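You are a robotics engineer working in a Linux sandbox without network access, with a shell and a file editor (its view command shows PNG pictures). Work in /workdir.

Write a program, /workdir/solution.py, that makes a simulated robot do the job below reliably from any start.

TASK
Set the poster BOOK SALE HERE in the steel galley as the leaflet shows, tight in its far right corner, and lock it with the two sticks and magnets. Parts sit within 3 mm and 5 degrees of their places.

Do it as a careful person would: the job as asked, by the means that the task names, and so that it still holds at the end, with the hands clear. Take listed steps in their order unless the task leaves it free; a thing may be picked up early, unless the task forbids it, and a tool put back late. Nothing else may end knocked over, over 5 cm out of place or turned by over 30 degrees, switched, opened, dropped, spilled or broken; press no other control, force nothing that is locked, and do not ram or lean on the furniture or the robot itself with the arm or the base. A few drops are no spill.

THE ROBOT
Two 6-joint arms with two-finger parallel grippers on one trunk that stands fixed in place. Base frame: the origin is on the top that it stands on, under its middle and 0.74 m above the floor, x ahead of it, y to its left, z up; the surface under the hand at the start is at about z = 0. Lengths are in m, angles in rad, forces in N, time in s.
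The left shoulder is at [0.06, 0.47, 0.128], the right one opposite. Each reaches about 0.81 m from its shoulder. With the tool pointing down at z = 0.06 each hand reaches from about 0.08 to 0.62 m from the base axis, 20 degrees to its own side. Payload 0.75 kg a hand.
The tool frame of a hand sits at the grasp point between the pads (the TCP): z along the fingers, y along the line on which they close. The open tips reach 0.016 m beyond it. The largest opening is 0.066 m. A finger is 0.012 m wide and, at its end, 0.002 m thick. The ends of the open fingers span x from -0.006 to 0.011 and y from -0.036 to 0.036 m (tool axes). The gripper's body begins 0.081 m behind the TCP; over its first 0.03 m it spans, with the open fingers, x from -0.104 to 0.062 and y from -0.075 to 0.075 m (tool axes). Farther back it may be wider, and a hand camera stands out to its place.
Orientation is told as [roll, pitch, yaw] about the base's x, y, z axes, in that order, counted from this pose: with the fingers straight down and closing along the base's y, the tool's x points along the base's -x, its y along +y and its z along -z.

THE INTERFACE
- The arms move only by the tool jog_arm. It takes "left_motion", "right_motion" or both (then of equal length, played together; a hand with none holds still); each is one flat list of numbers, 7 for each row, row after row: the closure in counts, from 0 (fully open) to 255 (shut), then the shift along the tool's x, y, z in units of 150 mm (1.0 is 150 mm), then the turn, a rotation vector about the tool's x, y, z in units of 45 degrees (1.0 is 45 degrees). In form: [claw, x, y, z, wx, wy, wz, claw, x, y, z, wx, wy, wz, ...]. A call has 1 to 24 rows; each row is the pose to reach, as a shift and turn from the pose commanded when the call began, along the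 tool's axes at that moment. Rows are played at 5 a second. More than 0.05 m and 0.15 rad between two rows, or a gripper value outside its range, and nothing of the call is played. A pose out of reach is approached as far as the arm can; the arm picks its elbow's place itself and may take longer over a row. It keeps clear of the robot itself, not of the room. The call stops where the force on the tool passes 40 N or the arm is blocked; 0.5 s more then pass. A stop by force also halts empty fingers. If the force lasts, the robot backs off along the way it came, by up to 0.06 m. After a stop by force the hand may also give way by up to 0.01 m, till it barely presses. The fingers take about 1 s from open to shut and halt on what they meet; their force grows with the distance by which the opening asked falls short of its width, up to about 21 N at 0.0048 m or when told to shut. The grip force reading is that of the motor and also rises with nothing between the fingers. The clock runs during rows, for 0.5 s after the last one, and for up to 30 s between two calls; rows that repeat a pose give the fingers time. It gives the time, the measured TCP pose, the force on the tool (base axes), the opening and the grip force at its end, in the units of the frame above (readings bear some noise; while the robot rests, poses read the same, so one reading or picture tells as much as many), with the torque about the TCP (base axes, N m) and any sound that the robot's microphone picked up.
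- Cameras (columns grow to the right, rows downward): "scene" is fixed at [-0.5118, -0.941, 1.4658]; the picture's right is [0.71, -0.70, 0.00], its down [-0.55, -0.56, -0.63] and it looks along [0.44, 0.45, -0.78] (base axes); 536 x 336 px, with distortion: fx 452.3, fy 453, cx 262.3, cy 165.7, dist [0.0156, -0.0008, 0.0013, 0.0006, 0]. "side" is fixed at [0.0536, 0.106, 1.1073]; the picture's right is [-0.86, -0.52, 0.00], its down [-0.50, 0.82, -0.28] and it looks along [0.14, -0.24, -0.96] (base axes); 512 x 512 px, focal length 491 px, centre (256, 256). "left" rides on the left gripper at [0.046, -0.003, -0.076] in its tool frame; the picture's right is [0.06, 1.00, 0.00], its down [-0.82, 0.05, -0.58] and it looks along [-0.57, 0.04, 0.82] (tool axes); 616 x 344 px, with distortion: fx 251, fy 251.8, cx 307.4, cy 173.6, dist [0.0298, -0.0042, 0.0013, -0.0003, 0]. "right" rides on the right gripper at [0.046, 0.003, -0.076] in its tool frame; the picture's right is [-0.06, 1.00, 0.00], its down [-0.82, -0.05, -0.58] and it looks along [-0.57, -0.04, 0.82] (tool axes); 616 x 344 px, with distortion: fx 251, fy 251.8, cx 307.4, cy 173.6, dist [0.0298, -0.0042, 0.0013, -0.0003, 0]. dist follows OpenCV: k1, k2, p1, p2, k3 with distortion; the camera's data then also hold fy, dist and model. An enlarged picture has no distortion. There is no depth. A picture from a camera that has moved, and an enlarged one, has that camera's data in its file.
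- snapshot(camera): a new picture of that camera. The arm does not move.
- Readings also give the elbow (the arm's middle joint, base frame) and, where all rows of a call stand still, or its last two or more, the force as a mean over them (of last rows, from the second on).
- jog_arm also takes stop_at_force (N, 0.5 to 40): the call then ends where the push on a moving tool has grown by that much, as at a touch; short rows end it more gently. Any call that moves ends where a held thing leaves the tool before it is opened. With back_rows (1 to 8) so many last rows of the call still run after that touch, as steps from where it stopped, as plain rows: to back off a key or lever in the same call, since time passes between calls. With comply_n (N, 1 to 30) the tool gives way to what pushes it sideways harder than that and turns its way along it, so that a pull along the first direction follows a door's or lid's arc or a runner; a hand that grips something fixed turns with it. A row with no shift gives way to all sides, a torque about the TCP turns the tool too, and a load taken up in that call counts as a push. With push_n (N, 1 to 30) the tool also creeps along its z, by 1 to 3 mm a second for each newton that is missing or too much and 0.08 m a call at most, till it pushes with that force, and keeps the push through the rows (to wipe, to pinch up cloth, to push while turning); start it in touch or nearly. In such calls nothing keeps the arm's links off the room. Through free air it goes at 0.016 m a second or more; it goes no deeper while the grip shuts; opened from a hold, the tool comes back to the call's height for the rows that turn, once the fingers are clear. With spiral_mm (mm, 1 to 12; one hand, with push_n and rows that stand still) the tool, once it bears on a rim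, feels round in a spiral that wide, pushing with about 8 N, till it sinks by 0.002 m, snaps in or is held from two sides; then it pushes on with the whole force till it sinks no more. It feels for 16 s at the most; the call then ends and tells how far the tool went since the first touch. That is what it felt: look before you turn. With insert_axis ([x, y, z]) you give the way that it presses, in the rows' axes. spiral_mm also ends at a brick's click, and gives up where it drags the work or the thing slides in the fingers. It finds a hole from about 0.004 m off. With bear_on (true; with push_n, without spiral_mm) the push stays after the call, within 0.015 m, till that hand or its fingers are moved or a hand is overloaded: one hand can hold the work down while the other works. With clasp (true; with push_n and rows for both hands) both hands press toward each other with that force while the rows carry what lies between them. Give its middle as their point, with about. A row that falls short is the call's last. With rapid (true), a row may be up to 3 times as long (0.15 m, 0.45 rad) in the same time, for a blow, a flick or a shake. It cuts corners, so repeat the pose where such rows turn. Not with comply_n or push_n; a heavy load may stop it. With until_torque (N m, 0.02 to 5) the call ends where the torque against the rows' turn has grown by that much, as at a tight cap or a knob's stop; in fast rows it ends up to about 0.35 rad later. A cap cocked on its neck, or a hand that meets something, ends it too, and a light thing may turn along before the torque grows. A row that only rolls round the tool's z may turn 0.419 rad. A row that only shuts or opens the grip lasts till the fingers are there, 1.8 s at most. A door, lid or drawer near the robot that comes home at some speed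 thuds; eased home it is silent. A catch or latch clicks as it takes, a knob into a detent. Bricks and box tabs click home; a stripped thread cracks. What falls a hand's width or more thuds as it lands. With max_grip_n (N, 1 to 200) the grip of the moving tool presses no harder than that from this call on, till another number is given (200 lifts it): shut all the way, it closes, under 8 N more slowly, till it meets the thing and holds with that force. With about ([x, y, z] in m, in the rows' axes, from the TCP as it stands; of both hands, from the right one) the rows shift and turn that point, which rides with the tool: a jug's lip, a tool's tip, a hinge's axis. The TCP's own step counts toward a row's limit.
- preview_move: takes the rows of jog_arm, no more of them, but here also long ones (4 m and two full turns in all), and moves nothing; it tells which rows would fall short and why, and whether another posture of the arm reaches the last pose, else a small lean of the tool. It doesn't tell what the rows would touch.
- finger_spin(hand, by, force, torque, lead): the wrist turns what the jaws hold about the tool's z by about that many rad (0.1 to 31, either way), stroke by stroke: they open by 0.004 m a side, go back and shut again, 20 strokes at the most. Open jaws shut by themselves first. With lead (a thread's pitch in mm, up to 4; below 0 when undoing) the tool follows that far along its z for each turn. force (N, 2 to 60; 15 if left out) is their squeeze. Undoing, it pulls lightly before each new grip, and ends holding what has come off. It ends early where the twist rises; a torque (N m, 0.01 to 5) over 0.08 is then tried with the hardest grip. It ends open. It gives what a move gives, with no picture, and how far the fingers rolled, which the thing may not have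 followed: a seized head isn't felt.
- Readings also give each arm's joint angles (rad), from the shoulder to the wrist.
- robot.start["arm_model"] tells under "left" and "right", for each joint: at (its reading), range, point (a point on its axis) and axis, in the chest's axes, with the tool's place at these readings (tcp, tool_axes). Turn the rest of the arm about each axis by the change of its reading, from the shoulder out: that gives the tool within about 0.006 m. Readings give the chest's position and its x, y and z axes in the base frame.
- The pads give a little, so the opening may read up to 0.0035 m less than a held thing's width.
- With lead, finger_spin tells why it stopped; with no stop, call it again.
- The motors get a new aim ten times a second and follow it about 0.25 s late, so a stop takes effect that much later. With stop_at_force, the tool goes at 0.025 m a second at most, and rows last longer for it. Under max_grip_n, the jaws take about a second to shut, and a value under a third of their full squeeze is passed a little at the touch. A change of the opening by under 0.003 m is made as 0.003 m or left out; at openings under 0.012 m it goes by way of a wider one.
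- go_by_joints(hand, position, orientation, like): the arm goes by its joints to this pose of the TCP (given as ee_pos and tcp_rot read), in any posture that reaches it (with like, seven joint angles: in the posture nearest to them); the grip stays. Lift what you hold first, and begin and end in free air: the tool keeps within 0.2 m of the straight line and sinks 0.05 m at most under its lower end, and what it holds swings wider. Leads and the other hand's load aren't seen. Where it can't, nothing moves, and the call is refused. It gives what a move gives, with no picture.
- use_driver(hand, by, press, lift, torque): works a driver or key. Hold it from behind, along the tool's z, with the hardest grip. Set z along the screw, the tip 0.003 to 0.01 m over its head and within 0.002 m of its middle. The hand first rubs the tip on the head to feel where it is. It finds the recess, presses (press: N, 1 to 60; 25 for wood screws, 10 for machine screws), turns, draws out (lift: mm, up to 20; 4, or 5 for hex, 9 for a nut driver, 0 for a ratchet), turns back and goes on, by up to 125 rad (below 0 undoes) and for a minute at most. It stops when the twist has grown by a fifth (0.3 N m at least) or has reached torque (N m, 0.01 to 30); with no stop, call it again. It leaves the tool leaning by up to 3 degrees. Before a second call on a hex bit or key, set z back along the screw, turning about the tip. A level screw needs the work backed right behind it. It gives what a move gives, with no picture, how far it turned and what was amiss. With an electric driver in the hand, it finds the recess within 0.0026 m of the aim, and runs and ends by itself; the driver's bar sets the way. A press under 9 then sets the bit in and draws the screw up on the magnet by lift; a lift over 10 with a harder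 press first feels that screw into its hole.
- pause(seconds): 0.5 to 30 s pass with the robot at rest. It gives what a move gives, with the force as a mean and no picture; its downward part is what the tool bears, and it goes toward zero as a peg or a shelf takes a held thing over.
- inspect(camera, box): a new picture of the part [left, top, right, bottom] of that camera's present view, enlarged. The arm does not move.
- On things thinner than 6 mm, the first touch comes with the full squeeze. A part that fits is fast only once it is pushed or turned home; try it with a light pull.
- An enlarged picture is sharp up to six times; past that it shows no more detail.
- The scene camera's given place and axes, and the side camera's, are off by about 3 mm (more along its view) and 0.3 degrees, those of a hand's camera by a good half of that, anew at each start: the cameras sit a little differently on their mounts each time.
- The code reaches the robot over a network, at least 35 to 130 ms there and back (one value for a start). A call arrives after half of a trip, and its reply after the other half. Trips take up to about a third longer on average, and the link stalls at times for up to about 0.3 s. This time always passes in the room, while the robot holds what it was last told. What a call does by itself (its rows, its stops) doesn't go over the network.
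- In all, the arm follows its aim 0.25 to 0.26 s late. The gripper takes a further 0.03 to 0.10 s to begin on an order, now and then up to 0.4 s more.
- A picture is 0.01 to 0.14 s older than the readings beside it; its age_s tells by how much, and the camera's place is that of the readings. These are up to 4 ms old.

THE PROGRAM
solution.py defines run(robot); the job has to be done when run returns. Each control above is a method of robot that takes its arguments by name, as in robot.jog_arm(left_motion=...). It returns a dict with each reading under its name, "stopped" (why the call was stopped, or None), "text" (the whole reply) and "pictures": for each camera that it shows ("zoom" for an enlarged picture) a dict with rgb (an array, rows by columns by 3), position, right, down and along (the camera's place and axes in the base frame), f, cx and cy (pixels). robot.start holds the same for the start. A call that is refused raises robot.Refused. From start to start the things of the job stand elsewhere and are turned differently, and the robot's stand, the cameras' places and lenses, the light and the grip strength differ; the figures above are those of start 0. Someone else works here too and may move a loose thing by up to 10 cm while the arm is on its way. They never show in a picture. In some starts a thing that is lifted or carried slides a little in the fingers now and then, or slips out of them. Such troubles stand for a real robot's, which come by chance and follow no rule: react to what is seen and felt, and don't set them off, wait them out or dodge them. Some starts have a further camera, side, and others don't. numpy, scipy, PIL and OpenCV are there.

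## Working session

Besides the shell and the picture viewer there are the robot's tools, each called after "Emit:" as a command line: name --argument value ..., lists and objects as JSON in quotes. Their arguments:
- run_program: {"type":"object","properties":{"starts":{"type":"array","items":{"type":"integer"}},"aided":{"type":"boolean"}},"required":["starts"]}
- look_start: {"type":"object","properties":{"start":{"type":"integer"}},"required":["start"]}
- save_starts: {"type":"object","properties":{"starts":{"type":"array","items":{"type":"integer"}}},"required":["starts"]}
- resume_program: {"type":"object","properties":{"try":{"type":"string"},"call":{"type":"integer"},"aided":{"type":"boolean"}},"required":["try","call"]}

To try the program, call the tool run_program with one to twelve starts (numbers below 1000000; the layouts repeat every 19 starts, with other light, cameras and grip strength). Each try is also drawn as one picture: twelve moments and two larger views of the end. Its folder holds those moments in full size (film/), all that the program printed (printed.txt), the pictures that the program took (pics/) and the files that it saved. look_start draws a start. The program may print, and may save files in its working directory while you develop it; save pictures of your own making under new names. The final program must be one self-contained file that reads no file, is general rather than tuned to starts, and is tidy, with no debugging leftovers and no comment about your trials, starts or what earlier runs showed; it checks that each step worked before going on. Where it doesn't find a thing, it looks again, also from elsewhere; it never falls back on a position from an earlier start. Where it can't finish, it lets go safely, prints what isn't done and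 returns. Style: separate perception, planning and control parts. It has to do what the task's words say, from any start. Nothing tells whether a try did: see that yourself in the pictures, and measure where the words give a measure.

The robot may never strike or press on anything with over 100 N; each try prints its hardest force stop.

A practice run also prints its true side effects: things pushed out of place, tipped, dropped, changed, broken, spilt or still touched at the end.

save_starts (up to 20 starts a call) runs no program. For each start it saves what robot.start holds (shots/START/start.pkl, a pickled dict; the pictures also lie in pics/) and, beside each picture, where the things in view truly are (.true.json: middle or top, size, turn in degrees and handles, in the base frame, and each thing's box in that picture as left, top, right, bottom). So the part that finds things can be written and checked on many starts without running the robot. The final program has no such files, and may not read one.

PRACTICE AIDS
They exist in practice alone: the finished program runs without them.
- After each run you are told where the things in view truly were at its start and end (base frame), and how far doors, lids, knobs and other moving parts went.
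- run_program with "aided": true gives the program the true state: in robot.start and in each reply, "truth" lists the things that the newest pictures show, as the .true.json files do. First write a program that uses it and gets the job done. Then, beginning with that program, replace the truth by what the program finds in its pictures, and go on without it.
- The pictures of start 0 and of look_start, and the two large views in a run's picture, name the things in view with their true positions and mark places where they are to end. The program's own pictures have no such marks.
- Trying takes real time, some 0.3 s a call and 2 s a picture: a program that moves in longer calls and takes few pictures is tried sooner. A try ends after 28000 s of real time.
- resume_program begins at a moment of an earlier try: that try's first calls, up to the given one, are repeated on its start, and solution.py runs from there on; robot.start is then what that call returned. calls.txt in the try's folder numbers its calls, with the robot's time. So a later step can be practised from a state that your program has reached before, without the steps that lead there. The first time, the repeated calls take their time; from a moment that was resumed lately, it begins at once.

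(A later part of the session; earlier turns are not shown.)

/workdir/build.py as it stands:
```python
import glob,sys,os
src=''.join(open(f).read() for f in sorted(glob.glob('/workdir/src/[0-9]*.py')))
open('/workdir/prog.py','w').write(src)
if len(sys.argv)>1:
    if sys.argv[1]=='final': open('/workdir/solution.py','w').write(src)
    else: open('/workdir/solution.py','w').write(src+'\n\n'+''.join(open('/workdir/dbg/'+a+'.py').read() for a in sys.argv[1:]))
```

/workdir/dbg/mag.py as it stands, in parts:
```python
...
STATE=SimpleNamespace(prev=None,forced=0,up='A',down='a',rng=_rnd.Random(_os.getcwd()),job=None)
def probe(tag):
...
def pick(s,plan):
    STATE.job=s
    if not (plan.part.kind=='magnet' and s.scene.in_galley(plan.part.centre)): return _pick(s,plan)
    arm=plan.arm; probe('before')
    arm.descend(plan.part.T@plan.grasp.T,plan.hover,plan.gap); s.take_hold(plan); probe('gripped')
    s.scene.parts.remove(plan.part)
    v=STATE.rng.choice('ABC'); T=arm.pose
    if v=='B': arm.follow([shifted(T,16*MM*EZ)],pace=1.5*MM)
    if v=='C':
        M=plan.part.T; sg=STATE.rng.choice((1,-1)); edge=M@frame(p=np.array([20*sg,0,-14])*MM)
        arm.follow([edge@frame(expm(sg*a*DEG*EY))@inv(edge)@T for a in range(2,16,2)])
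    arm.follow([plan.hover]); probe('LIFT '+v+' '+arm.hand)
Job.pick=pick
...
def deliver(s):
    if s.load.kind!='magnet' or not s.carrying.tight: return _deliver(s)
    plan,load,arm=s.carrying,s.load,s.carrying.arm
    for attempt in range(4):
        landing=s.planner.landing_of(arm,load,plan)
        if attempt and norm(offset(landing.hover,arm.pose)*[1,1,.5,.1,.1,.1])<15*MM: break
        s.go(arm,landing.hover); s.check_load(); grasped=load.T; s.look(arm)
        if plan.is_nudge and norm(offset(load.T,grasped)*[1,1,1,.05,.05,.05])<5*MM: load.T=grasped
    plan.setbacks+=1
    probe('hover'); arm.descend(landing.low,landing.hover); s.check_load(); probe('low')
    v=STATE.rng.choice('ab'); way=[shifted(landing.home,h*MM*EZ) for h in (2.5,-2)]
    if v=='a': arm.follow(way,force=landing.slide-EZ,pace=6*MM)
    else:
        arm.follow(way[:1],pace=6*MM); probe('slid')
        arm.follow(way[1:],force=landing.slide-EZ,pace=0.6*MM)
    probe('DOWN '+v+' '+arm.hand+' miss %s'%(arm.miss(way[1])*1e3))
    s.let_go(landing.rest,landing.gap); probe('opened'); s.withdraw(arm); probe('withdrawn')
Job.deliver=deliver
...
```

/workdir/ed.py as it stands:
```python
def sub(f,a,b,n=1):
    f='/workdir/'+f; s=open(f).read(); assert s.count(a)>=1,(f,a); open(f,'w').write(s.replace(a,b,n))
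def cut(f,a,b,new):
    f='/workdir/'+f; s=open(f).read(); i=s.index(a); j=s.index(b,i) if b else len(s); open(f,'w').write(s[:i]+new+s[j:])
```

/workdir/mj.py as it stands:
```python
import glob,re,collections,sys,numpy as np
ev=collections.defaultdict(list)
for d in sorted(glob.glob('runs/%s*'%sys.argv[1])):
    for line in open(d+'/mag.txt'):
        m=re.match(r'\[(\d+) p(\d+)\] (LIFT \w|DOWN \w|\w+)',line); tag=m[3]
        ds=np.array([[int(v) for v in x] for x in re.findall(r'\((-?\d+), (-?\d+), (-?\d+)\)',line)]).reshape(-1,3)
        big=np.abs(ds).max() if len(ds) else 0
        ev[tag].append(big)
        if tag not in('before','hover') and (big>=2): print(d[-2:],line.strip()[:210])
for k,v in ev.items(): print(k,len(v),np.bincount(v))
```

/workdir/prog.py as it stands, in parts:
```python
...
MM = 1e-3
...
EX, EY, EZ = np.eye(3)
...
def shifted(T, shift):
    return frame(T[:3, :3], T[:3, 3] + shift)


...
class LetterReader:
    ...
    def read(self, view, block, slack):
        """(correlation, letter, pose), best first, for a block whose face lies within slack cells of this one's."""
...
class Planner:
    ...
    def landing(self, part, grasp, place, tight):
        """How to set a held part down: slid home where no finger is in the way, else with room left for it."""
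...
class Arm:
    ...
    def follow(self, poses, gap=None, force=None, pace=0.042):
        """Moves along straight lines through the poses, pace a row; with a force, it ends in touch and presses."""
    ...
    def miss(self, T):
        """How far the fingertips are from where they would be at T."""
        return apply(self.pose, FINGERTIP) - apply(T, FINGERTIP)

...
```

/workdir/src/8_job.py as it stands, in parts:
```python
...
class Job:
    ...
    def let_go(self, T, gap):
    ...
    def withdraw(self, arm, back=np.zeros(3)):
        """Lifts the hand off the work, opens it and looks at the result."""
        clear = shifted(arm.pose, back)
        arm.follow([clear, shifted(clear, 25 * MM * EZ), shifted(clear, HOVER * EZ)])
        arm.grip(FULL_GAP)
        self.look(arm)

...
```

```bash
cd /workdir; python - <<'E'
from ed import *
s=open('dbg/mag.py').read()
a=s.index("    v=STATE.rng.choice('ABC')"); b=s.index("    arm.follow([plan.hover]); probe('LIFT")
s=s[:a]+"    v='B'; arm.follow([shifted(arm.pose,16*MM*EZ)],pace=1.5*MM)\n"+s[b:]
a=s.index("    v=STATE.rng.choice('ab')"); b=s.index("    s.let_go(landing.rest")
s=s[:a]+'''    v=STATE.rng.choice('cde'); way=[shifted(landing.home,h*MM*EZ) for h in (2.5,-2)]
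    if v=='e':
        arm.follow(way[:1],force=landing.slide,pace=6*MM); probe('slid')
        arm.follow(way[1:],force=landing.slide-EZ,pace=6*MM)
    else:
        way=[shifted(landing.home,h*MM*EZ) for h in (2.5,2.5 if v=='d' else 1)]
        play=arm._play; arm._play=lambda c: play(c[:-1])
        try: arm.follow(way[1:],force=(2 if v=='d' else 1)*landing.slide,pace=6*MM)
        finally: del arm._play
        probe('slid')
    probe('DOWN '+v+' '+arm.hand+' miss %s'%(arm.miss(way[1])*1e3))
'''+s[b:]
s=s.replace("probe('opened'); s.withdraw(arm); probe('withdrawn')","probe('OPEN '+v); s.withdraw(arm,-2*MM*landing.slide*(v!='e')); probe('AWAY '+v)")
open('dbg/mag.py','w').write(s)
m=open('mj.py').read().replace(r"(LIFT \w|DOWN \w|\w+)",r"(LIFT \w|DOWN \w|OPEN \w|AWAY \w|\w+)")
open('mj.py','w').write(m)
E
sed -n 14,50p dbg/mag.py; python build.py rec full mag; python -c "import solution"
```

```text
    STATE.prev=now+[(n0,c0) for n0,c0 in (STATE.prev or []) if not any(n==n0 and norm(c0-c)<12 for n,c in now)]
    print('[%d p%d]'%(REC.n,REC.npic),tag,*out,file=MAG,flush=True)
_pick=Job.pick
def pick(s,plan):
    STATE.job=s
    if not (plan.part.kind=='magnet' and s.scene.in_galley(plan.part.centre)): return _pick(s,plan)
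    arm=plan.arm; probe('before')
    arm.descend(plan.part.T@plan.grasp.T,plan.hover,plan.gap); s.take_hold(plan); probe('gripped')
    s.scene.parts.remove(plan.part)
    v='B'; arm.follow([shifted(arm.pose,16*MM*EZ)],pace=1.5*MM)
    arm.follow([plan.hover]); probe('LIFT '+v+' '+arm.hand)
Job.pick=pick
_deliver=Job.deliver
def deliver(s):
    if s.load.kind!='magnet' or not s.carrying.tight: return _deliver(s)
    plan,load,arm=s.carrying,s.load,s.carrying.arm
    for attempt in range(4):
        landing=s.planner.landing_of(arm,load,plan)
        if attempt and norm(offset(landing.hover,arm.pose)*[1,1,.5,.1,.1,.1])<15*MM: break
        s.go(arm,landing.hover); s.check_load(); grasped=load.T; s.look(arm)
        if plan.is_nudge and norm(offset(load.T,grasped)*[1,1,1,.05,.05,.05])<5*MM: load.T=grasped
    plan.setbacks+=1
    probe('hover'); arm.descend(landing.low,landing.hover); s.check_load(); probe('low')
    v=STATE.rng.choice('cde'); way=[shifted(landing.home,h*MM*EZ) for h in (2.5,-2)]
    if v=='e':
        arm.follow(way[:1],force=landing.slide,pace=6*MM); probe('slid')
        arm.follow(way[1:],force=landing.slide-EZ,pace=6*MM)
    else:
        way=[shifted(landing.home,h*MM*EZ) for h in (2.5,2.5 if v=='d' else 1)]
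        play=arm._play; arm._play=lambda c: play(c[:-1])
        try: arm.follow(way[1:],force=(2 if v=='d' else 1)*landing.slide,pace=6*MM)
        finally: del arm._play
        probe('slid')
    probe('DOWN '+v+' '+arm.hand+' miss %s'%(arm.miss(way[1])*1e3))
    s.let_go(landing.rest,landing.gap); probe('OPEN '+v); s.withdraw(arm,-2*MM*landing.slide*(v!='e')); probe('AWAY '+v)
Job.deliver=deliver
_np2=Job.next_plan
```

Emit:
run_program --starts '[0,1,2,3,4,5,6,7,8,9,10,11]' --aided true

```text
start 0: the program ran to its end; ended at 1681 s after 1007 calls; force stops 0; side effects: none; picture: runs/019_start0/film.png
truly, at the start (base frame, m): letter b block middle [0.214, -0.514, 0.018], turned -48.0 degrees; letter o block middle [0.165, 0.277, 0.012], turned -160.0 degrees; letter o block middle [0.486, -0.431, 0.021], turned 97.0 degrees; letter k block middle [0.255, 0.134, 0.021], turned -93.0 degrees; thin spacing strip middle [0.492, 0.001, 0.017], turned -72.0 degrees; letter s block middle [0.17, -0.23, 0.012], turned 46.0 degrees; letter a block middle [0.397, 0.342, 0.019], turned -168.0 degrees; letter l block middle [0.316, 0.163, 0.021], turned -116.0 degrees; letter e block middle [0.176, 0.031, 0.012], turned -133.0 degrees; thin spacing strip middle [0.449, 0.177, 0.017], turned -172.0 degrees; letter h block middle [0.496, 0.228, 0.021], turned 149.0 degrees; letter e block middle [0.229, -0.432, 0.021], turned -124.0 degrees; letter r block middle [0.236, -0.23, 0.021], turned 49.0 degrees; letter e block middle [0.379, -0.514, 0.018], turned 84.0 degrees; long side stick middle [0.405, -0.295, 0.017], turned -90.0 degrees; short foot stick middle [0.492, -0.257, 0.017], turned -89.0 degrees
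truly, at the end (base frame, m): letter b block middle [0.419, -0.166, 0.025], turned -90.0 degrees; letter o block middle [0.419, -0.106, 0.025], turned 90.0 degrees; letter o block middle [0.419, -0.136, 0.025], turned 90.0 degrees; letter k block middle [0.419, -0.076, 0.025], turned -90.0 degrees; thin spacing strip middle [0.344, -0.121, 0.021], turned -90.0 degrees; letter s block middle [0.369, -0.166, 0.025], turned -90.0 degrees; letter a block middle [0.369, -0.136, 0.025], turned -90.0 degrees; letter l block middle [0.369, -0.106, 0.025], turned -90.0 degrees; letter e block middle [0.319, -0.136, 0.025], turned -90.0 degrees; thin spacing strip middle [0.394, -0.121, 0.021], turned -90.0 degrees; letter h block middle [0.319, -0.166, 0.025], turned -90.0 degrees; letter e block middle [0.319, -0.076, 0.025], turned -90.0 degrees; letter r block middle [0.319, -0.106, 0.025], turned -90.0 degrees; letter e block middle [0.369, -0.076, 0.025], turned -90.0 degrees; long side stick middle [0.37, -0.051, 0.021], turned -180.0 degrees; short foot stick middle [0.288, -0.121, 0.021], turned -90.0 degrees
The poster is set and locked.
wall 3442 cpu 133 calls 905 pics 210 MB 159

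start 1: the program ran to its end; ended at 1407 s after 811 calls; force stops 0; side effects: none; picture: runs/019_start1/film.png
truly, at the start (base frame, m): letter b block middle [0.137, -0.113, 0.012], turned 33.0 degrees; letter o block middle [0.166, 0.276, 0.012], turned 139.0 degrees; letter o block middle [0.339, -0.396, 0.021], turned -25.0 degrees; letter k block middle [0.199, 0.375, 0.018], turned 41.0 degrees; thin spacing strip middle [0.405, 0.165, 0.017], turned -90.0 degrees; letter s block middle [0.256, -0.238, 0.021], turned 22.0 degrees; letter a block middle [0.336, 0.212, 0.021], turned 45.0 degrees; letter l block middle [0.365, 0.36, 0.021], turned -50.0 degrees; letter e block middle [0.238, 0.135, 0.021], turned 75.0 degrees; thin spacing strip middle [0.5, 0.151, 0.017], turned -99.0 degrees; letter h block middle [0.357, 0.273, 0.021], turned 7.0 degrees; letter e block middle [0.186, -0.317, 0.016], turned -107.0 degrees; letter r block middle [0.271, -0.171, 0.021], turned 103.0 degrees; letter e block middle [0.427, -0.416, 0.021], turned 171.0 degrees; long side stick middle [0.405, -0.245, 0.017], turned -90.0 degrees; short foot stick middle [0.46, -0.245, 0.017], turned -90.0 degrees
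truly, at the end (base frame, m): letter b block middle [0.419, -0.116, 0.025], turned -90.0 degrees; letter o block middle [0.419, -0.056, 0.025], turned -90.0 degrees; letter o block middle [0.419, -0.086, 0.025], turned 90.0 degrees; letter k block middle [0.419, -0.026, 0.025], turned -90.0 degrees; thin spacing strip middle [0.394, -0.071, 0.021], turned -90.0 degrees; letter s block middle [0.369, -0.116, 0.025], turned -90.0 degrees; letter a block middle [0.369, -0.086, 0.025], turned -90.0 degrees; letter l block middle [0.369, -0.056, 0.025], turned -90.0 degrees; letter e block middle [0.319, -0.026, 0.025], turned -90.0 degrees; thin spacing strip middle [0.344, -0.071, 0.021], turned -90.0 degrees; letter h block middle [0.319, -0.116, 0.025], turned -90.0 degrees; letter e block middle [0.369, -0.026, 0.025], turned -90.0 degrees; letter r block middle [0.319, -0.056, 0.025], turned -90.0 degrees; letter e block middle [0.319, -0.086, 0.025], turned -90.0 degrees; long side stick middle [0.37, -0.001, 0.021], turned 0.0 degrees; short foot stick middle [0.288, -0.071, 0.021], turned -90.0 degrees
The poster is set and locked.
wall 2817 cpu 97 calls 736 pics 167 MB 158

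start 2: the program ran to its end; ended at 1423 s after 817 calls; force stops 0; side effects: none; picture: runs/019_start2/film.png
truly, at the start (base frame, m): letter b block middle [0.215, -0.276, 0.021], turned 24.0 degrees; letter o block middle [0.217, 0.417, 0.021], turned -180.0 degrees; letter o block middle [0.358, -0.211, 0.021], turned 77.0 degrees; letter k block middle [0.089, 0.213, 0.012], turned 133.0 degrees; thin spacing strip middle [0.383, 0.352, 0.017], turned -160.0 degrees; letter s block middle [0.275, -0.147, 0.021], turned 30.0 degrees; letter a block middle [0.508, 0.233, 0.021], turned 87.0 degrees; letter l block middle [0.514, 0.17, 0.02], turned 123.0 degrees; letter e block middle [0.254, 0.203, 0.021], turned -113.0 degrees; thin spacing strip middle [0.44, 0.433, 0.017], turned 176.0 degrees; letter h block middle [0.325, 0.478, 0.021], turned 91.0 degrees; letter e block middle [0.163, 0.076, 0.012], turned -144.0 degrees; letter r block middle [0.195, -0.101, 0.017], turned 127.0 degrees; letter e block middle [0.463, -0.349, 0.021], turned 154.0 degrees; long side stick middle [0.405, -0.145, 0.017], turned -90.0 degrees; short foot stick middle [0.46, -0.131, 0.017], turned -111.0 degrees
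truly, at the end (base frame, m): letter b block middle [0.419, -0.017, 0.025], turned -90.0 degrees; letter o block middle [0.419, 0.013, 0.025], turned -90.0 degrees; letter o block middle [0.419, 0.043, 0.025], turned 90.0 degrees; letter k block middle [0.419, 0.073, 0.025], turned -90.0 degrees; thin spacing strip middle [0.394, 0.028, 0.021], turned 90.0 degrees; letter s block middle [0.369, -0.017, 0.025], turned -90.0 degrees; letter a block middle [0.369, 0.013, 0.025], turned -90.0 degrees; letter l block middle [0.369, 0.043, 0.025], turned -90.0 degrees; letter e block middle [0.369, 0.073, 0.025], turned -90.0 degrees; thin spacing strip middle [0.344, 0.028, 0.021], turned 90.0 degrees; letter h block middle [0.319, -0.017, 0.025], turned -90.0 degrees; letter e block middle [0.319, 0.013, 0.025], turned -90.0 degrees; letter r block middle [0.319, 0.043, 0.025], turned -90.0 degrees; letter e block middle [0.319, 0.073, 0.025], turned -90.0 degrees; long side stick middle [0.369, 0.098, 0.021], turned 180.0 degrees; short foot stick middle [0.288, 0.028, 0.021], turned -90.0 degrees
The poster is set and locked.
wall 2710 cpu 101 calls 742 pics 173 MB 158

start 3: the program ran to its end; ended at 1609 s after 924 calls; force stops 1, the hardest at 40 N; side effects: none; picture: runs/019_start3/film.png
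truly, at the start (base frame, m): letter b block middle [0.218, -0.307, 0.021], turned 18.0 degrees; letter o block middle [0.217, 0.395, 0.017], turned 93.0 degrees; letter o block middle [0.312, -0.283, 0.021], turned 89.0 degrees; letter k block middle [0.146, -0.087, 0.012], turned 52.0 degrees; thin spacing strip middle [0.481, 0.02, 0.017], turned 79.0 degrees; letter s block middle [0.255, -0.254, 0.021], turned -90.0 degrees; letter a block middle [0.322, 0.347, 0.021], turned -167.0 degrees; letter l block middle [0.386, 0.342, 0.021], turned -170.0 degrees; letter e block middle [0.282, 0.113, 0.021], turned -21.0 degrees; thin spacing strip middle [0.505, 0.344, 0.017], turned -51.0 degrees; letter h block middle [0.5, 0.124, 0.021], turned 88.0 degrees; letter e block middle [0.127, -0.191, 0.012], turned 172.0 degrees; letter r block middle [0.218, -0.193, 0.021], turned 19.0 degrees; letter e block middle [0.346, -0.35, 0.021], turned -79.0 degrees; long side stick middle [0.385, -0.219, 0.017], turned -93.0 degrees; short foot stick middle [0.468, -0.334, 0.017], turned -101.0 degrees
truly, at the end (base frame, m): letter b block middle [0.418, -0.115, 0.025], turned -90.0 degrees; letter o block middle [0.417, -0.055, 0.025], turned 90.0 degrees; letter o block middle [0.418, -0.085, 0.025], turned 90.0 degrees; letter k block middle [0.417, -0.025, 0.025], turned -90.0 degrees; thin spacing strip middle [0.342, -0.071, 0.021], turned 90.0 degrees; letter s block middle [0.368, -0.115, 0.025], turned -90.0 degrees; letter a block middle [0.368, -0.085, 0.025], turned -90.0 degrees; letter l block middle [0.367, -0.055, 0.025], turned -90.0 degrees; letter e block middle [0.317, -0.026, 0.025], turned -90.0 degrees; thin spacing strip middle [0.392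, -0.07, 0.021], turned -90.0 degrees; letter h block middle [0.318, -0.116, 0.025], turned -90.0 degrees; letter e block middle [0.367, -0.025, 0.025], turned -90.0 degrees; letter r block middle [0.317, -0.056, 0.025], turned -90.0 degrees; letter e block middle [0.318, -0.086, 0.025], turned -90.0 degrees; long side stick middle [0.368, 0.0, 0.021], turned 0.0 degrees; short foot stick middle [0.286, -0.072, 0.021], turned -90.0 degrees
Setback: stopped in row 1 (left hand): the force on the tool passed its limit at 40 N (the readings are from after the stop); the commanded pose is now the measured one
The poster is set and locked.
wall 3081 cpu 118 calls 839 pics 188 MB 159

start 4: the program ran to its end; ended at 1503 s after 880 calls; force stops 0; side effects: none; picture: runs/019_start4/film.png
truly, at the start (base frame, m): letter b block middle [0.26, -0.4, 0.021], turned 9.0 degrees; letter o block middle [0.171, 0.363, 0.012], turned -54.0 degrees; letter o block middle [0.333, -0.254, 0.021], turned -88.0 degrees; letter k block middle [0.248, 0.313, 0.021], turned 173.0 degrees; thin spacing strip middle [0.516, 0.235, 0.016], turned 131.0 degrees; letter s block middle [0.255, -0.254, 0.021], turned -90.0 degrees; letter a block middle [0.506, 0.104, 0.021], turned 120.0 degrees; letter l block middle [0.324, 0.302, 0.021], turned -153.0 degrees; letter e block middle [0.176, 0.006, 0.012], turned -16.0 degrees; thin spacing strip middle [0.468, 0.336, 0.017], turned -173.0 degrees; letter h block middle [0.317, 0.198, 0.021], turned 77.0 degrees; letter e block middle [0.165, -0.285, 0.012], turned -174.0 degrees; letter r block middle [0.213, -0.2, 0.021], turned -3.0 degrees; letter e block middle [0.308, -0.339, 0.021], turned -2.0 degrees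; long side stick middle [0.405, -0.245, 0.017], turned -90.0 degrees; short foot stick middle [0.492, -0.276, 0.017], turned 89.0 degrees
truly, at the end (base frame, m): letter b block middle [0.416, -0.118, 0.025], turned -90.0 degrees; letter o block middle [0.416, -0.058, 0.025], turned 91.0 degrees; letter o block middle [0.416, -0.088, 0.025], turned 91.0 degrees; letter k block middle [0.416, -0.028, 0.025], turned -89.0 degrees; thin spacing strip middle [0.391, -0.074, 0.021], turned 90.0 degrees; letter s block middle [0.366, -0.119, 0.025], turned -89.0 degrees; letter a block middle [0.366, -0.088, 0.025], turned -89.0 degrees; letter l block middle [0.366, -0.058, 0.025], turned -89.0 degrees; letter e block middle [0.366, -0.028, 0.025], turned -89.0 degrees; thin spacing strip middle [0.341, -0.074, 0.021], turned 90.0 degrees; letter h block middle [0.316, -0.119, 0.025], turned -90.0 degrees; letter e block middle [0.316, -0.089, 0.025], turned -90.0 degrees; letter r block middle [0.316, -0.059, 0.025], turned -90.0 degrees; letter e block middle [0.316, -0.029, 0.025], turned -90.0 degrees; long side stick middle [0.366, -0.003, 0.021], turned -179.0 degrees; short foot stick middle [0.285, -0.075, 0.021], turned 90.0 degrees
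The poster is set and locked.
wall 2886 cpu 111 calls 796 pics 185 MB 158

start 5: the program ran to its end; ended at 1543 s after 933 calls; force stops 0; side effects: none; picture: runs/019_start5/film.png
truly, at the start (base frame, m): letter b block middle [0.114, -0.089, 0.012], turned 161.0 degrees; letter o block middle [0.286, 0.481, 0.021], turned 119.0 degrees; letter o block middle [0.304, -0.285, 0.021], turned -20.0 degrees; letter k block middle [0.276, 0.401, 0.021], turned -111.0 degrees; thin spacing strip middle [0.499, 0.141, 0.017], turned 56.0 degrees; letter s block middle [0.242, -0.17, 0.021], turned -163.0 degrees; letter a block middle [0.291, 0.26, 0.021], turned -172.0 degrees; letter l block middle [0.372, 0.378, 0.021], turned 47.0 degrees; letter e block middle [0.174, 0.211, 0.012], turned 120.0 degrees; thin spacing strip middle [0.482, 0.3, 0.017], turned 34.0 degrees; letter h block middle [0.369, 0.454, 0.021], turned -133.0 degrees; letter e block middle [0.17, -0.279, 0.012], turned 2.0 degrees; letter r block middle [0.255, -0.091, 0.021], turned -88.0 degrees; letter e block middle [0.298, -0.365, 0.018], turned 158.0 degrees; long side stick middle [0.405, -0.145, 0.017], turned -90.0 degrees; short foot stick middle [0.477, -0.185, 0.017], turned -87.0 degrees
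truly, at the end (base frame, m): letter b block middle [0.42, -0.017, 0.025], turned -90.0 degrees; letter o block middle [0.42, 0.013, 0.025], turned -90.0 degrees; letter o block middle [0.419, 0.043, 0.025], turned 90.0 degrees; letter k block middle [0.419, 0.073, 0.025], turned -90.0 degrees; thin spacing strip middle [0.344, 0.028, 0.021], turned 90.0 degrees; letter s block middle [0.369, -0.017, 0.025], turned -90.0 degrees; letter a block middle [0.369, 0.013, 0.025], turned -90.0 degrees; letter l block middle [0.369, 0.043, 0.025], turned -90.0 degrees; letter e block middle [0.369, 0.073, 0.025], turned -90.0 degrees; thin spacing strip middle [0.394, 0.028, 0.021], turned -90.0 degrees; letter h block middle [0.319, -0.017, 0.025], turned -90.0 degrees; letter e block middle [0.319, 0.013, 0.025], turned -90.0 degrees; letter r block middle [0.319, 0.043, 0.025], turned -90.0 degrees; letter e block middle [0.319, 0.073, 0.025], turned -90.0 degrees; long side stick middle [0.37, 0.098, 0.021], turned 180.0 degrees; short foot stick middle [0.288, 0.027, 0.021], turned -90.0 degrees
The poster is set and locked.
wall 3226 cpu 106 calls 813 pics 177 MB 159

start 6: the program ran to its end; ended at 1777 s after 987 calls; force stops 2, the hardest at 40 N; side effects: none; picture: runs/019_start6/film.png
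truly, at the start (base frame, m): letter b block middle [0.279, -0.43, 0.021], turned -35.0 degrees; letter o block middle [0.212, 0.175, 0.021], turned 12.0 degrees; letter o block middle [0.344, -0.405, 0.021], turned -26.0 degrees; letter k block middle [0.174, 0.384, 0.012], turned -65.0 degrees; thin spacing strip middle [0.355, 0.171, 0.017], turned 25.0 degrees; letter s block middle [0.236, -0.245, 0.021], turned 115.0 degrees; letter a block middle [0.304, 0.38, 0.021], turned 8.0 degrees; letter l block middle [0.385, 0.282, 0.021], turned -58.0 degrees; letter e block middle [0.173, 0.06, 0.012], turned -125.0 degrees; thin spacing strip middle [0.5, 0.11, 0.017], turned -5.0 degrees; letter h block middle [0.506, 0.163, 0.021], turned 110.0 degrees; letter e block middle [0.212, -0.382, 0.021], turned -176.0 degrees; letter r block middle [0.172, -0.25, 0.012], turned -116.0 degrees; letter e block middle [0.326, -0.277, 0.021], turned 84.0 degrees; long side stick middle [0.405, -0.245, 0.017], turned -90.0 degrees; short foot stick middle [0.453, -0.268, 0.017], turned 96.0 degrees
truly, at the end (base frame, m): letter b block middle [0.42, -0.119, 0.025], turned -90.0 degrees; letter o block middle [0.419, -0.059, 0.025], turned 90.0 degrees; letter o block middle [0.42, -0.089, 0.025], turned 90.0 degrees; letter k block middle [0.419, -0.029, 0.025], turned -90.0 degrees; thin spacing strip middle [0.394, -0.074, 0.021], turned -90.0 degrees; letter s block middle [0.37, -0.119, 0.025], turned -90.0 degrees; letter a block middle [0.37, -0.089, 0.025], turned -90.0 degrees; letter l block middle [0.369, -0.059, 0.025], turned -90.0 degrees; letter e block middle [0.319, -0.03, 0.025], turned -90.0 degrees; thin spacing strip middle [0.344, -0.074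, 0.021], turned -90.0 degrees; letter h block middle [0.32, -0.12, 0.025], turned -90.0 degrees; letter e block middle [0.32, -0.09, 0.025], turned -90.0 degrees; letter r block middle [0.319, -0.06, 0.025], turned -90.0 degrees; letter e block middle [0.369, -0.029, 0.025], turned -90.0 degrees; long side stick middle [0.37, -0.004, 0.021], turned 0.0 degrees; short foot stick middle [0.288, -0.076, 0.021], turned 90.0 degrees
Setback: stopped in row 1 (left hand): the force on the tool passed its limit at 40 N (the readings are from after the stop); the commanded pose is now the measured one
Setback: stopped in row 5 (left hand): the force on the tool passed its limit at 40 N (the readings are from after the stop); the commanded pose is now the measured one
The poster is set and locked.
wall 3447 cpu 128 calls 890 pics 205 MB 160

start 7: the program ran to its end; ended at 1714 s after 974 calls; force stops 0; side effects: none; picture: runs/019_start7/film.png
truly, at the start (base frame, m): letter b block middle [0.169, -0.361, 0.012], turned 51.0 degrees; letter o block middle [0.244, 0.443, 0.021], turned 12.0 degrees; letter o block middle [0.333, -0.154, 0.021], turned -88.0 degrees; letter k block middle [0.14, 0.083, 0.012], turned 165.0 degrees; thin spacing strip middle [0.49, 0.047, 0.017], turned -105.0 degrees; letter s block middle [0.248, -0.196, 0.021], turned 2.0 degrees; letter a block middle [0.4, 0.294, 0.021], turned -20.0 degrees; letter l block middle [0.379, 0.385, 0.021], turned -112.0 degrees; letter e block middle [0.193, 0.245, 0.017], turned 52.0 degrees; thin spacing strip middle [0.518, 0.283, 0.016], turned 129.0 degrees; letter h block middle [0.508, 0.383, 0.021], turned -77.0 degrees; letter e block middle [0.184, -0.247,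 0.012], turned -26.0 degrees; letter r block middle [0.199, -0.099, 0.018], turned 149.0 degrees; letter e block middle [0.371, -0.304, 0.021], turned -122.0 degrees; long side stick middle [0.405, -0.145, 0.017], turned -90.0 degrees; short foot stick middle [0.46, -0.145, 0.017], turned -90.0 degrees
truly, at the end (base frame, m): letter b block middle [0.418, -0.017, 0.025], turned -90.0 degrees; letter o block middle [0.418, 0.013, 0.025], turned 90.0 degrees; letter o block middle [0.418, 0.043, 0.025], turned -90.0 degrees; letter k block middle [0.418, 0.073, 0.025], turned -90.0 degrees; thin spacing strip middle [0.393, 0.029, 0.021], turned -90.0 degrees; letter s block middle [0.368, -0.016, 0.025], turned -90.0 degrees; letter a block middle [0.368, 0.014, 0.025], turned -90.0 degrees; letter l block middle [0.368, 0.044, 0.025], turned -90.0 degrees; letter e block middle [0.368, 0.074, 0.025], turned -90.0 degrees; thin spacing strip middle [0.343, 0.029, 0.021], turned -90.0 degrees; letter h block middle [0.318, -0.016, 0.025], turned -90.0 degrees; letter e block middle [0.318, 0.014, 0.025], turned -90.0 degrees; letter r block middle [0.318, 0.044, 0.025], turned -90.0 degrees; letter e block middle [0.318, 0.074, 0.025], turned -90.0 degrees; long side stick middle [0.369, 0.099, 0.021], turned 180.0 degrees; short foot stick middle [0.287, 0.028, 0.021], turned -90.0 degrees
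Setback: stopped in row 13 (left hand): the held thing left the tool; the commanded pose is now the measured one
Setback: something is in the hand's way
Setback: stopped in row 5 (left hand): the held thing left the tool; the commanded pose is now the measured one
The poster is set and locked.
wall 3361 cpu 126 calls 888 pics 208 MB 159

start 8: the program ran to its end; ended at 605 s after 330 calls; force stops 0; side effects: none; picture: runs/019_start8/film.png
truly, at the start (base frame, m): letter b block middle [0.169, -0.297, 0.012], turned 39.0 degrees; letter o block middle [0.222, 0.458, 0.021], turned -6.0 degrees; letter o block middle [0.333, -0.154, 0.021], turned -88.0 degrees; letter k block middle [0.286, 0.269, 0.021], turned 138.0 degrees; thin spacing strip middle [0.521, 0.212, 0.008], turned -89.0 degrees; letter s block middle [0.255, -0.154, 0.021], turned -90.0 degrees; letter a block middle [0.386, 0.404, 0.021], turned 71.0 degrees; letter l block middle [0.423, 0.225, 0.021], turned 151.0 degrees; letter e block middle [0.169, 0.128, 0.012], turned -143.0 degrees; thin spacing strip middle [0.379, 0.462, 0.017], turned -168.0 degrees; letter h block middle [0.493, 0.436, 0.021], turned 107.0 degrees; letter e block middle [0.228, -0.23, 0.021], turned -21.0 degrees; letter r block middle [0.172, -0.111, 0.012], turned 96.0 degrees; letter e block middle [0.333, -0.259, 0.021], turned 22.0 degrees; long side stick middle [0.405, -0.145, 0.017], turned -90.0 degrees; short foot stick middle [0.445, -0.121, 0.017], turned 86.0 degrees
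truly, at the end (base frame, m): letter b block middle [0.418, -0.016, 0.025], turned -90.0 degrees; letter o block middle [0.418, 0.014, 0.025], turned 90.0 degrees; letter o block middle [0.418, 0.044, 0.025], turned -90.0 degrees; letter k block middle [0.418, 0.074, 0.025], turned -90.0 degrees; thin spacing strip middle [0.521, 0.212, 0.008], turned -89.0 degrees; letter s block middle [0.368, -0.016, 0.025], turned -90.0 degrees; letter a block middle [0.368, 0.014, 0.025], turned -90.0 degrees; letter l block middle [0.368, 0.044, 0.025], turned -90.0 degrees; letter e block middle [0.368, 0.074, 0.025], turned -90.0 degrees; thin spacing strip middle [0.393, 0.029, 0.021], turned 90.0 degrees; letter h block middle [0.493, 0.436, 0.021], turned 107.0 degrees; letter e block middle [0.228, -0.23, 0.021], turned -21.0 degrees; letter r block middle [0.172, -0.111, 0.012], turned 96.0 degrees; letter e block middle [0.333, -0.259, 0.021], turned 22.0 degrees; long side stick middle [0.405, -0.145, 0.017], turned -90.0 degrees; short foot stick middle [0.445, -0.121, 0.017], turned 86.0 degrees
Stopped: no way was found to set the strip after SALE. Not done: the strip after SALE, letter 1 (H) of HERE, letter 2 (E) of HERE, letter 3 (R) of HERE, letter 4 (E) of HERE, the foot stick, the side stick, the foot magnet, the side magnet
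wall 1057 cpu 46 calls 330 pics 85 MB 159

start 9: the program ran to its end; ended at 1613 s after 965 calls; force stops 0; side effects: none; picture: runs/019_start9/film.png
truly, at the start (base frame, m): letter b block middle [0.201, -0.408, 0.018], turned 168.0 degrees; letter o block middle [0.106, 0.072, 0.012], turned -100.0 degrees; letter o block middle [0.332, -0.275, 0.021], turned -50.0 degrees; letter k block middle [0.177, 0.314, 0.012], turned -77.0 degrees; thin spacing strip middle [0.297, 0.224, 0.017], turned -88.0 degrees; letter s block middle [0.175, -0.182, 0.012], turned -56.0 degrees; letter a block middle [0.488, -0.043, 0.021], turned -150.0 degrees; letter l block middle [0.387, 0.366, 0.021], turned 161.0 degrees; letter e block middle [0.188, 0.147, 0.016], turned 77.0 degrees; thin spacing strip middle [0.518, 0.175, 0.016], turned -32.0 degrees; letter h block middle [0.352, 0.165, 0.021], turned 175.0 degrees; letter e block middle [0.169, -0.3, 0.012], turned 161.0 degrees; letter r block middle [0.237, -0.22, 0.021], turned 173.0 degrees; letter e block middle [0.376, -0.459, 0.02], turned -41.0 degrees; long side stick middle [0.392, -0.283, 0.017], turned -87.0 degrees; short foot stick middle [0.46, -0.245, 0.017], turned -90.0 degrees
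truly, at the end (base frame, m): letter b block middle [0.419, -0.116, 0.025], turned -90.0 degrees; letter o block middle [0.419, -0.056, 0.025], turned -90.0 degrees; letter o block middle [0.419, -0.086, 0.025], turned -90.0 degrees; letter k block middle [0.419, -0.026, 0.025], turned -90.0 degrees; thin spacing strip middle [0.344, -0.071, 0.021], turned 90.0 degrees; letter s block middle [0.369, -0.116, 0.025], turned -90.0 degrees; letter a block middle [0.369, -0.086, 0.025], turned -90.0 degrees; letter l block middle [0.369, -0.056, 0.025], turned -90.0 degrees; letter e block middle [0.319, -0.026, 0.025], turned -90.0 degrees; thin spacing strip middle [0.394, -0.071, 0.021], turned -90.0 degrees; letter h block middle [0.319, -0.116, 0.025], turned -90.0 degrees; letter e block middle [0.319, -0.086, 0.025], turned -90.0 degrees; letter r block middle [0.319, -0.056, 0.025], turned -90.0 degrees; letter e block middle [0.369, -0.026, 0.025], turned -90.0 degrees; long side stick middle [0.37, -0.001, 0.021], turned 180.0 degrees; short foot stick middle [0.288, -0.072, 0.021], turned -90.0 degrees
Setback: a move fell short
The poster is set and locked.
wall 3158 cpu 111 calls 890 pics 184 MB 159

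start 10: the program ran to its end; ended at 1418 s after 801 calls; force stops 0; side effects: none; picture: runs/019_start10/film.png
truly, at the start (base frame, m): letter b block middle [0.116, -0.2, 0.012], turned 69.0 degrees; letter o block middle [0.233, 0.185, 0.021], turned 48.0 degrees; letter o block middle [0.32, -0.289, 0.021], turned -158.0 degrees; letter k block middle [0.174, 0.33, 0.012], turned 46.0 degrees; thin spacing strip middle [0.427, 0.347, 0.017], turned 19.0 degrees; letter s block middle [0.241, -0.257, 0.021], turned 172.0 degrees; letter a block middle [0.3, 0.354, 0.021], turned -85.0 degrees; letter l block middle [0.348, 0.133, 0.021], turned -65.0 degrees; letter e block middle [0.171, 0.091, 0.012], turned 98.0 degrees; thin spacing strip middle [0.448, 0.213, 0.017], turned -149.0 degrees; letter h block middle [0.487, 0.123, 0.021], turned 7.0 degrees; letter e block middle [0.222, -0.446, 0.021], turned 19.0 degrees; letter r block middle [0.198, -0.191, 0.018], turned 56.0 degrees; letter e block middle [0.284, -0.451, 0.021], turned 17.0 degrees; long side stick middle [0.405, -0.245, 0.017], turned -90.0 degrees; short foot stick middle [0.447, -0.312, 0.017], turned 86.0 degrees
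truly, at the end (base frame, m): letter b block middle [0.419, -0.118, 0.025], turned -90.0 degrees; letter o block middle [0.419, -0.058, 0.025], turned -90.0 degrees; letter o block middle [0.419, -0.088, 0.025], turned 90.0 degrees; letter k block middle [0.419, -0.028, 0.025], turned -90.0 degrees; thin spacing strip middle [0.344, -0.072, 0.021], turned -90.0 degrees; letter s block middle [0.369, -0.117, 0.025], turned -90.0 degrees; letter a block middle [0.369, -0.087, 0.025], turned -90.0 degrees; letter l block middle [0.369, -0.057, 0.025], turned -90.0 degrees; letter e block middle [0.319, -0.027, 0.025], turned -90.0 degrees; thin spacing strip middle [0.394, -0.073, 0.021], turned 90.0 degrees; letter h block middle [0.319, -0.117, 0.025], turned -90.0 degrees; letter e block middle [0.369, -0.027, 0.025], turned -90.0 degrees; letter r block middle [0.319, -0.057, 0.025], turned -90.0 degrees; letter e block middle [0.319, -0.087, 0.025], turned -90.0 degrees; long side stick middle [0.369, -0.002, 0.021], turned 0.0 degrees; short foot stick middle [0.288, -0.072, 0.021], turned 90.0 degrees
The poster is set and locked.
wall 2729 cpu 92 calls 726 pics 160 MB 159

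start 11: the program ran to its end; ended at 1696 s after 993 calls; force stops 0; side effects: none; picture: runs/019_start11/film.png
truly, at the start (base frame, m): letter b block middle [0.223, -0.34, 0.021], turned -124.0 degrees; letter o block middle [0.268, 0.389, 0.021], turned 178.0 degrees; letter o block middle [0.306, -0.258, 0.021], turned 0.0 degrees; letter k block middle [0.196, 0.336, 0.017], turned -7.0 degrees; thin spacing strip middle [0.31, 0.405, 0.017], turned -86.0 degrees; letter s block middle [0.18, -0.128, 0.012], turned 2.0 degrees; letter a block middle [0.494, 0.163, 0.021], turned -81.0 degrees; letter l block middle [0.367, 0.378, 0.021], turned 153.0 degrees; letter e block middle [0.229, 0.154, 0.021], turned -66.0 degrees; thin spacing strip middle [0.518, 0.084, 0.016], turned -25.0 degrees; letter h block middle [0.503, 0.31, 0.021], turned -115.0 degrees; letter e block middle [0.222, -0.414, 0.018], turned -140.0 degrees; letter r block middle [0.241, -0.207, 0.021], turned -36.0 degrees; letter e block middle [0.447, -0.369, 0.021], turned -9.0 degrees; long side stick middle [0.405, -0.195, 0.017], turned -90.0 degrees; short foot stick middle [0.46, -0.195, 0.017], turned -90.0 degrees
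truly, at the end (base frame, m): letter b block middle [0.419, -0.067, 0.025], turned -90.0 degrees; letter o block middle [0.419, -0.007, 0.025], turned -90.0 degrees; letter o block middle [0.419, -0.037, 0.025], turned 90.0 degrees; letter k block middle [0.418, 0.023, 0.025], turned -90.0 degrees; thin spacing strip middle [0.394, -0.022, 0.021], turned 90.0 degrees; letter s block middle [0.369, -0.067, 0.025], turned -90.0 degrees; letter a block middle [0.369, -0.037, 0.025], turned -90.0 degrees; letter l block middle [0.368, -0.007, 0.025], turned -90.0 degrees; letter e block middle [0.368, 0.023, 0.025], turned -90.0 degrees; thin spacing strip middle [0.344, -0.022, 0.021], turned -90.0 degrees; letter h block middle [0.319, -0.067, 0.025], turned -90.0 degrees; letter e block middle [0.318, 0.023, 0.025], turned -90.0 degrees; letter r block middle [0.318, -0.007, 0.025], turned -90.0 degrees; letter e block middle [0.319, -0.037, 0.025], turned -90.0 degrees; long side stick middle [0.369, 0.048, 0.021], turned -180.0 degrees; short foot stick middle [0.287, -0.022, 0.021], turned -90.0 degrees
Setback: stopped in row 8 (right hand): the held thing left the tool; the commanded pose is now the measured one
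The poster is set and locked.
wall 3329 cpu 132 calls 882 pics 207 MB 159
```

```bash
cd /workdir; for i in 0 1 2 3 4 5 6 7 9 10 11; do :; done; python mj.py 019 | tail -45; python mk.py 019 | head -14
```

```text
t0 [818 p184] gripped b(0, 1, 0) o(0, 1, 0) o(0, 1, 0) k(0, 1, 0) spac(-1, 1, 0) s(-1, 1, 0) a(-1, 1, 0) l(-1, 1, 0) e(-1, 1, 0) spac(-1, 1, 6) h(-1, 1, 0) e(-1, 1, 0) r(-1, 1, 0) e(-1, 1, 0) side(-2, 1, 0) foot(-
t0 [820 p184] LIFT B right spac(0, 0, -6)
t0 [876 p200] slid spac(1, 0, 0) s(1, 0, 0) a(1, 0, 0) l(1, 0, 0) e(1, 0, 0) spac(1, 0, 0) h(1, 0, 0) e(2, 0, 0) r(1, 0, 0) e(1, 0, 0) foot(1, 0, 0)
t1 [509 p122] slid side(-2, 1, 0)
t1 [595 p137] DOWN e left miss [ 1.2  0.4 -0.3] b(0, -2, 0) o(-1, -2, 0) o(0, -2, 0) k(0, -2, 0) spac(-1, -2, 0) s(-1, -2, 0) a(-1, -1, 0) l(-1, -1, 0) e(-1, -1, 0) spac(-1, -1, 0) h(-1, -1, 0) e(0, -1, 0) r(-1, -
10 [650 p144] gripped h(-1, 0, 0) side(-2, 0, 0) foot(1, 1, 0)
10 [679 p148] slid b(0, -1, 0) o(0, -1, 0) o(0, -1, 0) k(0, -1, 0) spac(0, -2, 0) s(0, -2, 0) a(0, -2, 0) l(0, -2, 0) e(0, -2, 0) spac(0, -2, 0) h(0, -2, 0) e(0, -2, 0) r(0, -2, 0) e(0, -2, 0) side(0, -2, 0)
10 [699 p151] DOWN e right miss [-3.6  0.7 -0.4] b(0, -1, 0) o(0, -1, 0) o(0, -1, 0) spac(0, -1, 0) foot(0, -2, 0)
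11 [647 p160] DOWN e right miss [-1.1 -1.7 -2.5] h(0, 2, 0) e(0, 2, 0) r(0, 2, 0) e(0, 2, 0) side(-1, 1, 0) foot(0, 6, 0)
11 [684 p166] OPEN d side(2, 0, 0)
t3 [694 p159] gripped b(0, -1, 0) o(0, -3, 0) o(0, -3, 0) k(0, -3, 0) spac(-1, -2, 0) s(-1, -2, 0) a(0, -2, 0) l(0, -2, 0) e(-1, -2, 0) spac(0, -2, 0) h(-1, -2, 0) e(0, -2, 0) r(-1, -2, 0) e(-1, -2, 0) side(-1, -3
t4 [607 p145] OPEN d s(0, 1, 0) a(0, 1, 0) l(0, 1, 0) e(0, 1, 0) spac(0, 1, 0) side(0, 1, 0) foot(0, 2, 0)
t4 [637 p150] gripped b(-3, -3, 0) o(-4, -2, 0) o(-3, -2, 0) k(-4, -2, 0) spac(-4, -2, 0) s(-3, -3, 0) a(-4, -2, 0) l(-4, -2, 0) e(-4, -2, 0) spac(-4, -2, 0) h(-4, -3, 0) e(-4, -3, 0) r(-4, -2, 0) e(-4, -2, 0) sid
t6 [586 p139] OPEN c side(-3, 1, 0)
t6 [596 p141] gripped b(-2, 1, 0) o(-2, 1, 0) o(-2, 1, 0) k(-2, 1, 0) spac(-2, 1, 0) s(-2, 0, 0) a(-2, 0, 0) l(-2, 0, 0) e(-2, 1, 0) spac(-2, 1, 0) h(-2, 1, 0) e(-2, 1, 0) r(-2, 1, 0) e(-2, 1, 0) side(-3, 0, 0) fo
t6 [623 p145] OPEN d b(1, 0, 0) side(2, 0, 0) foot(0, -1, 0)
t6 [663 p152] gripped b(1, 1, 0) o(1, 2, 0) o(1, 2, 0) k(1, 1, 0) spac(1, 1, 0) s(2, 0, 0) a(2, 1, 0) l(1, 1, 0) e(0, 1, 0) spac(2, 1, 0) h(3, 1, 0) e(2, 1, 0) r(1, 1, 0) e(1, 1, 0) side(-2, 2, 0) foot(1, 5, 0)
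t6 [688 p156] slid o(0, -1, 0) o(0, -1, 0) k(0, -1, 0) spac(0, -1, 0) s(0, -2, 0) a(0, -2, 0) l(0, -2, 0) e(0, -3, 0) spac(0, -2, 0) h(0, -2, 0) e(0, -3, 0) r(0, -3, 0) e(0, -2, 0) side(0, -4, 0) foot(0, -6, 0)
t6 [697 p157] slid b(0, -1, 0) o(0, -1, 0) o(0, -1, 0) k(0, -2, 0) spac(0, -1, 0) s(0, -1, 0) a(0, -1, 0) l(0, -1, 0) e(0, -2, 0) spac(0, -1, 0) h(0, -1, 0) e(0, -2, 0) r(0, -2, 0) e(0, -1, 0) side(0, -2, 0) foot(
t6 [707 p159] gripped b(0, -1, 0) o(0, -1, 0) o(0, -1, 0) k(0, -1, 0) spac(0, -1, 0) e(0, 2, 0) spac(0, 1, 0) h(-1, 2, 0) e(0, 2, 0) r(0, 2, 0) side(0, 6, 0) foot(-1, 10, 0)
t6 [709 p159] LIFT B right b(1, 0, 0) o(1, 0, 0) o(1, 0, 0) k(0, 1, 0) spac(1, 0, 0) s(1, 0, 0) a(1, 0, 0) l(1, 0, 0) e(1, 1, 0) spac(1, 0, 0) h(2, 0, 0) e(1, 1, 0) r(1, 1, 0) e(1, 1, 0) side(1, 1, 0) foot(2, 3, 0
t7 [827 p189] OPEN c k(1, 0, 0) a(1, 0, 0) foot(0, 2, 0)
t9 [727 p153] gripped b(-1, 0, 0) o(-1, 0, 0) k(0, 1, 0) spac(-1, 0, 0) s(-1, 0, 0) a(-1, 1, 0) l(-1, 1, 0) e(-1, 1, 0) spac(-1, 0, 0) h(-1, 0, 0) e(-1, 1, 0) r(-1, 1, 0) e(-1, 1, 0) side(0, 2, 0) foot(-1, 0, 0)
t9 [737 p154] slid b(0, -2, 0) o(0, -2, 0) o(0, -2, 0) k(0, -3, 0) spac(1, -2, 0) s(0, -2, 0) a(0, -3, 0) l(1, -3, 0) e(1, -3, 0) spac(1, -2, 0) h(0, -2, 0) e(0, -3, 0) r(1, -3, 0) e(1, -3, 0) side(0, -4, 0)
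hover 117 [116   1]
low 117 [116   1]
slid 117 [41 70  4  0  1  0  1]
DOWN e 37 [12 22  2  0  0  0  1]
OPEN e 37 [26 11]
AWAY e 37 [37]
DOWN c 39 [38  1]
OPEN c 39 [18 19  1  1]
AWAY c 39 [32  7]
before 97 [90  0  2  1  1  0  0  2  0  0  0  1]
gripped 95 [75 12  2  2  1  1  1  0  0  0  1]
LIFT B 94 [77 15  0  1  0  0  1]
DOWN d 40 [38  2]
OPEN d 40 [16 21  3]
AWAY d 40 [30 10]
('c', 'foot', 'first') 4 mean [ 0.4  1.2 -0.5 -1.6 -0.1 -0.9] sd [0.5 2.1 0.7 0.7 0.6 0.5] loose>1.2: 0 side>2: 1
('c', 'foot', 'nudge') 17 mean [ 0.5 -0.3  0.1 -2.3 -0.  -0.5] sd [0.4 2.  0.4 1.2 1.6 0.7] loose>1.2: 0 side>2: 5
('c', 'side', 'first') 5 mean [ 0.7 -0.9 -0.1  0.7  2.4 -0.9] sd [0.9 2.1 0.6 0.3 0.9 0.8] loose>1.2: 1 side>2: 1
('c', 'side', 'nudge') 13 mean [ 1.2 -0.7 -0.2 -0.2  1.9 -0.1] sd [0.7 2.5 0.5 0.8 0.9 1.2] loose>1.2: 8 side>2: 6
('d', 'foot', 'first') 4 mean [ 0.1 -0.2 -0.1 -1.9 -0.1 -0.2] sd [0.1 1.7 0.2 0.5 0.6 0.1] loose>1.2: 0 side>2: 1
('d', 'foot', 'nudge') 21 mean [ 0.8  0.1 -0.  -1.8  0.5 -0.4] sd [1.2 2.  0.2 1.2 1.3 0.5] loose>1.2: 4 side>2: 8
('d', 'side', 'first') 5 mean [ 0.5  0.6 -0.2  0.3  1.9 -1.1] sd [0.6 1.1 0.5 0.5 1.  1.2] loose>1.2: 1 side>2: 0
('d', 'side', 'nudge') 10 mean [ 0.6  0.8 -0.6  0.3  1.9 -0.3] sd [0.3 1.9 0.5 0.6 0.9 1.4] loose>1.2: 0 side>2: 2
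('e', 'foot', 'first') 3 mean [ 0.1  0.3 -0.1 -0.9 -0.1  0.2] sd [0.1 0.9 0.1 0.5 0.6 0.5] loose>1.2: 0 side>2: 0
('e', 'foot', 'nudge') 19 mean [ 0.3  0.5 -0.2 -2.3  0.  -0.6] sd [0.4 1.6 0.2 1.1 0.9 1.5] loose>1.2: 1 side>2: 2
('e', 'side', 'first') 1 mean [ 0.4 -1.8 -0.8 -0.4  2.1  2.3] sd [0. 0. 0. 0. 0. 0.] loose>1.2: 0 side>2: 0
('e', 'side', 'nudge') 14 mean [ 0.3  0.8 -0.5  0.7  1.9 -0.1] sd [0.3 1.2 0.5 1.  0.7 0.8] loose>1.2: 0 side>2: 2
('c', 'foot', 'first') side vs miss r=-0.26 resid sd 2.4 mean 1.3 | loose vs miss r=-0.70 loose vs z r=0.74 |side resid| vs z r=0.84
('c', 'foot', 'nudge') side vs miss r=0.68 resid sd 1.5 mean -0.2 | loose vs miss r=-0.54 loose vs z r=-0.07 |side resid| vs z r=-0.26
numpy/lib/_function_base_impl.py:3057: RuntimeWarning: Degrees of freedom <= 0 for slice
  c = cov(x, y, rowvar, dtype=dtype)
numpy/lib/_function_base_impl.py:2914: RuntimeWarning: divide by zero encountered in divide
  c *= np.true_divide(1, fact)
numpy/lib/_function_base_impl.py:2914: RuntimeWarning: invalid value encountered in multiply
  c *= np.true_divide(1, fact)
```

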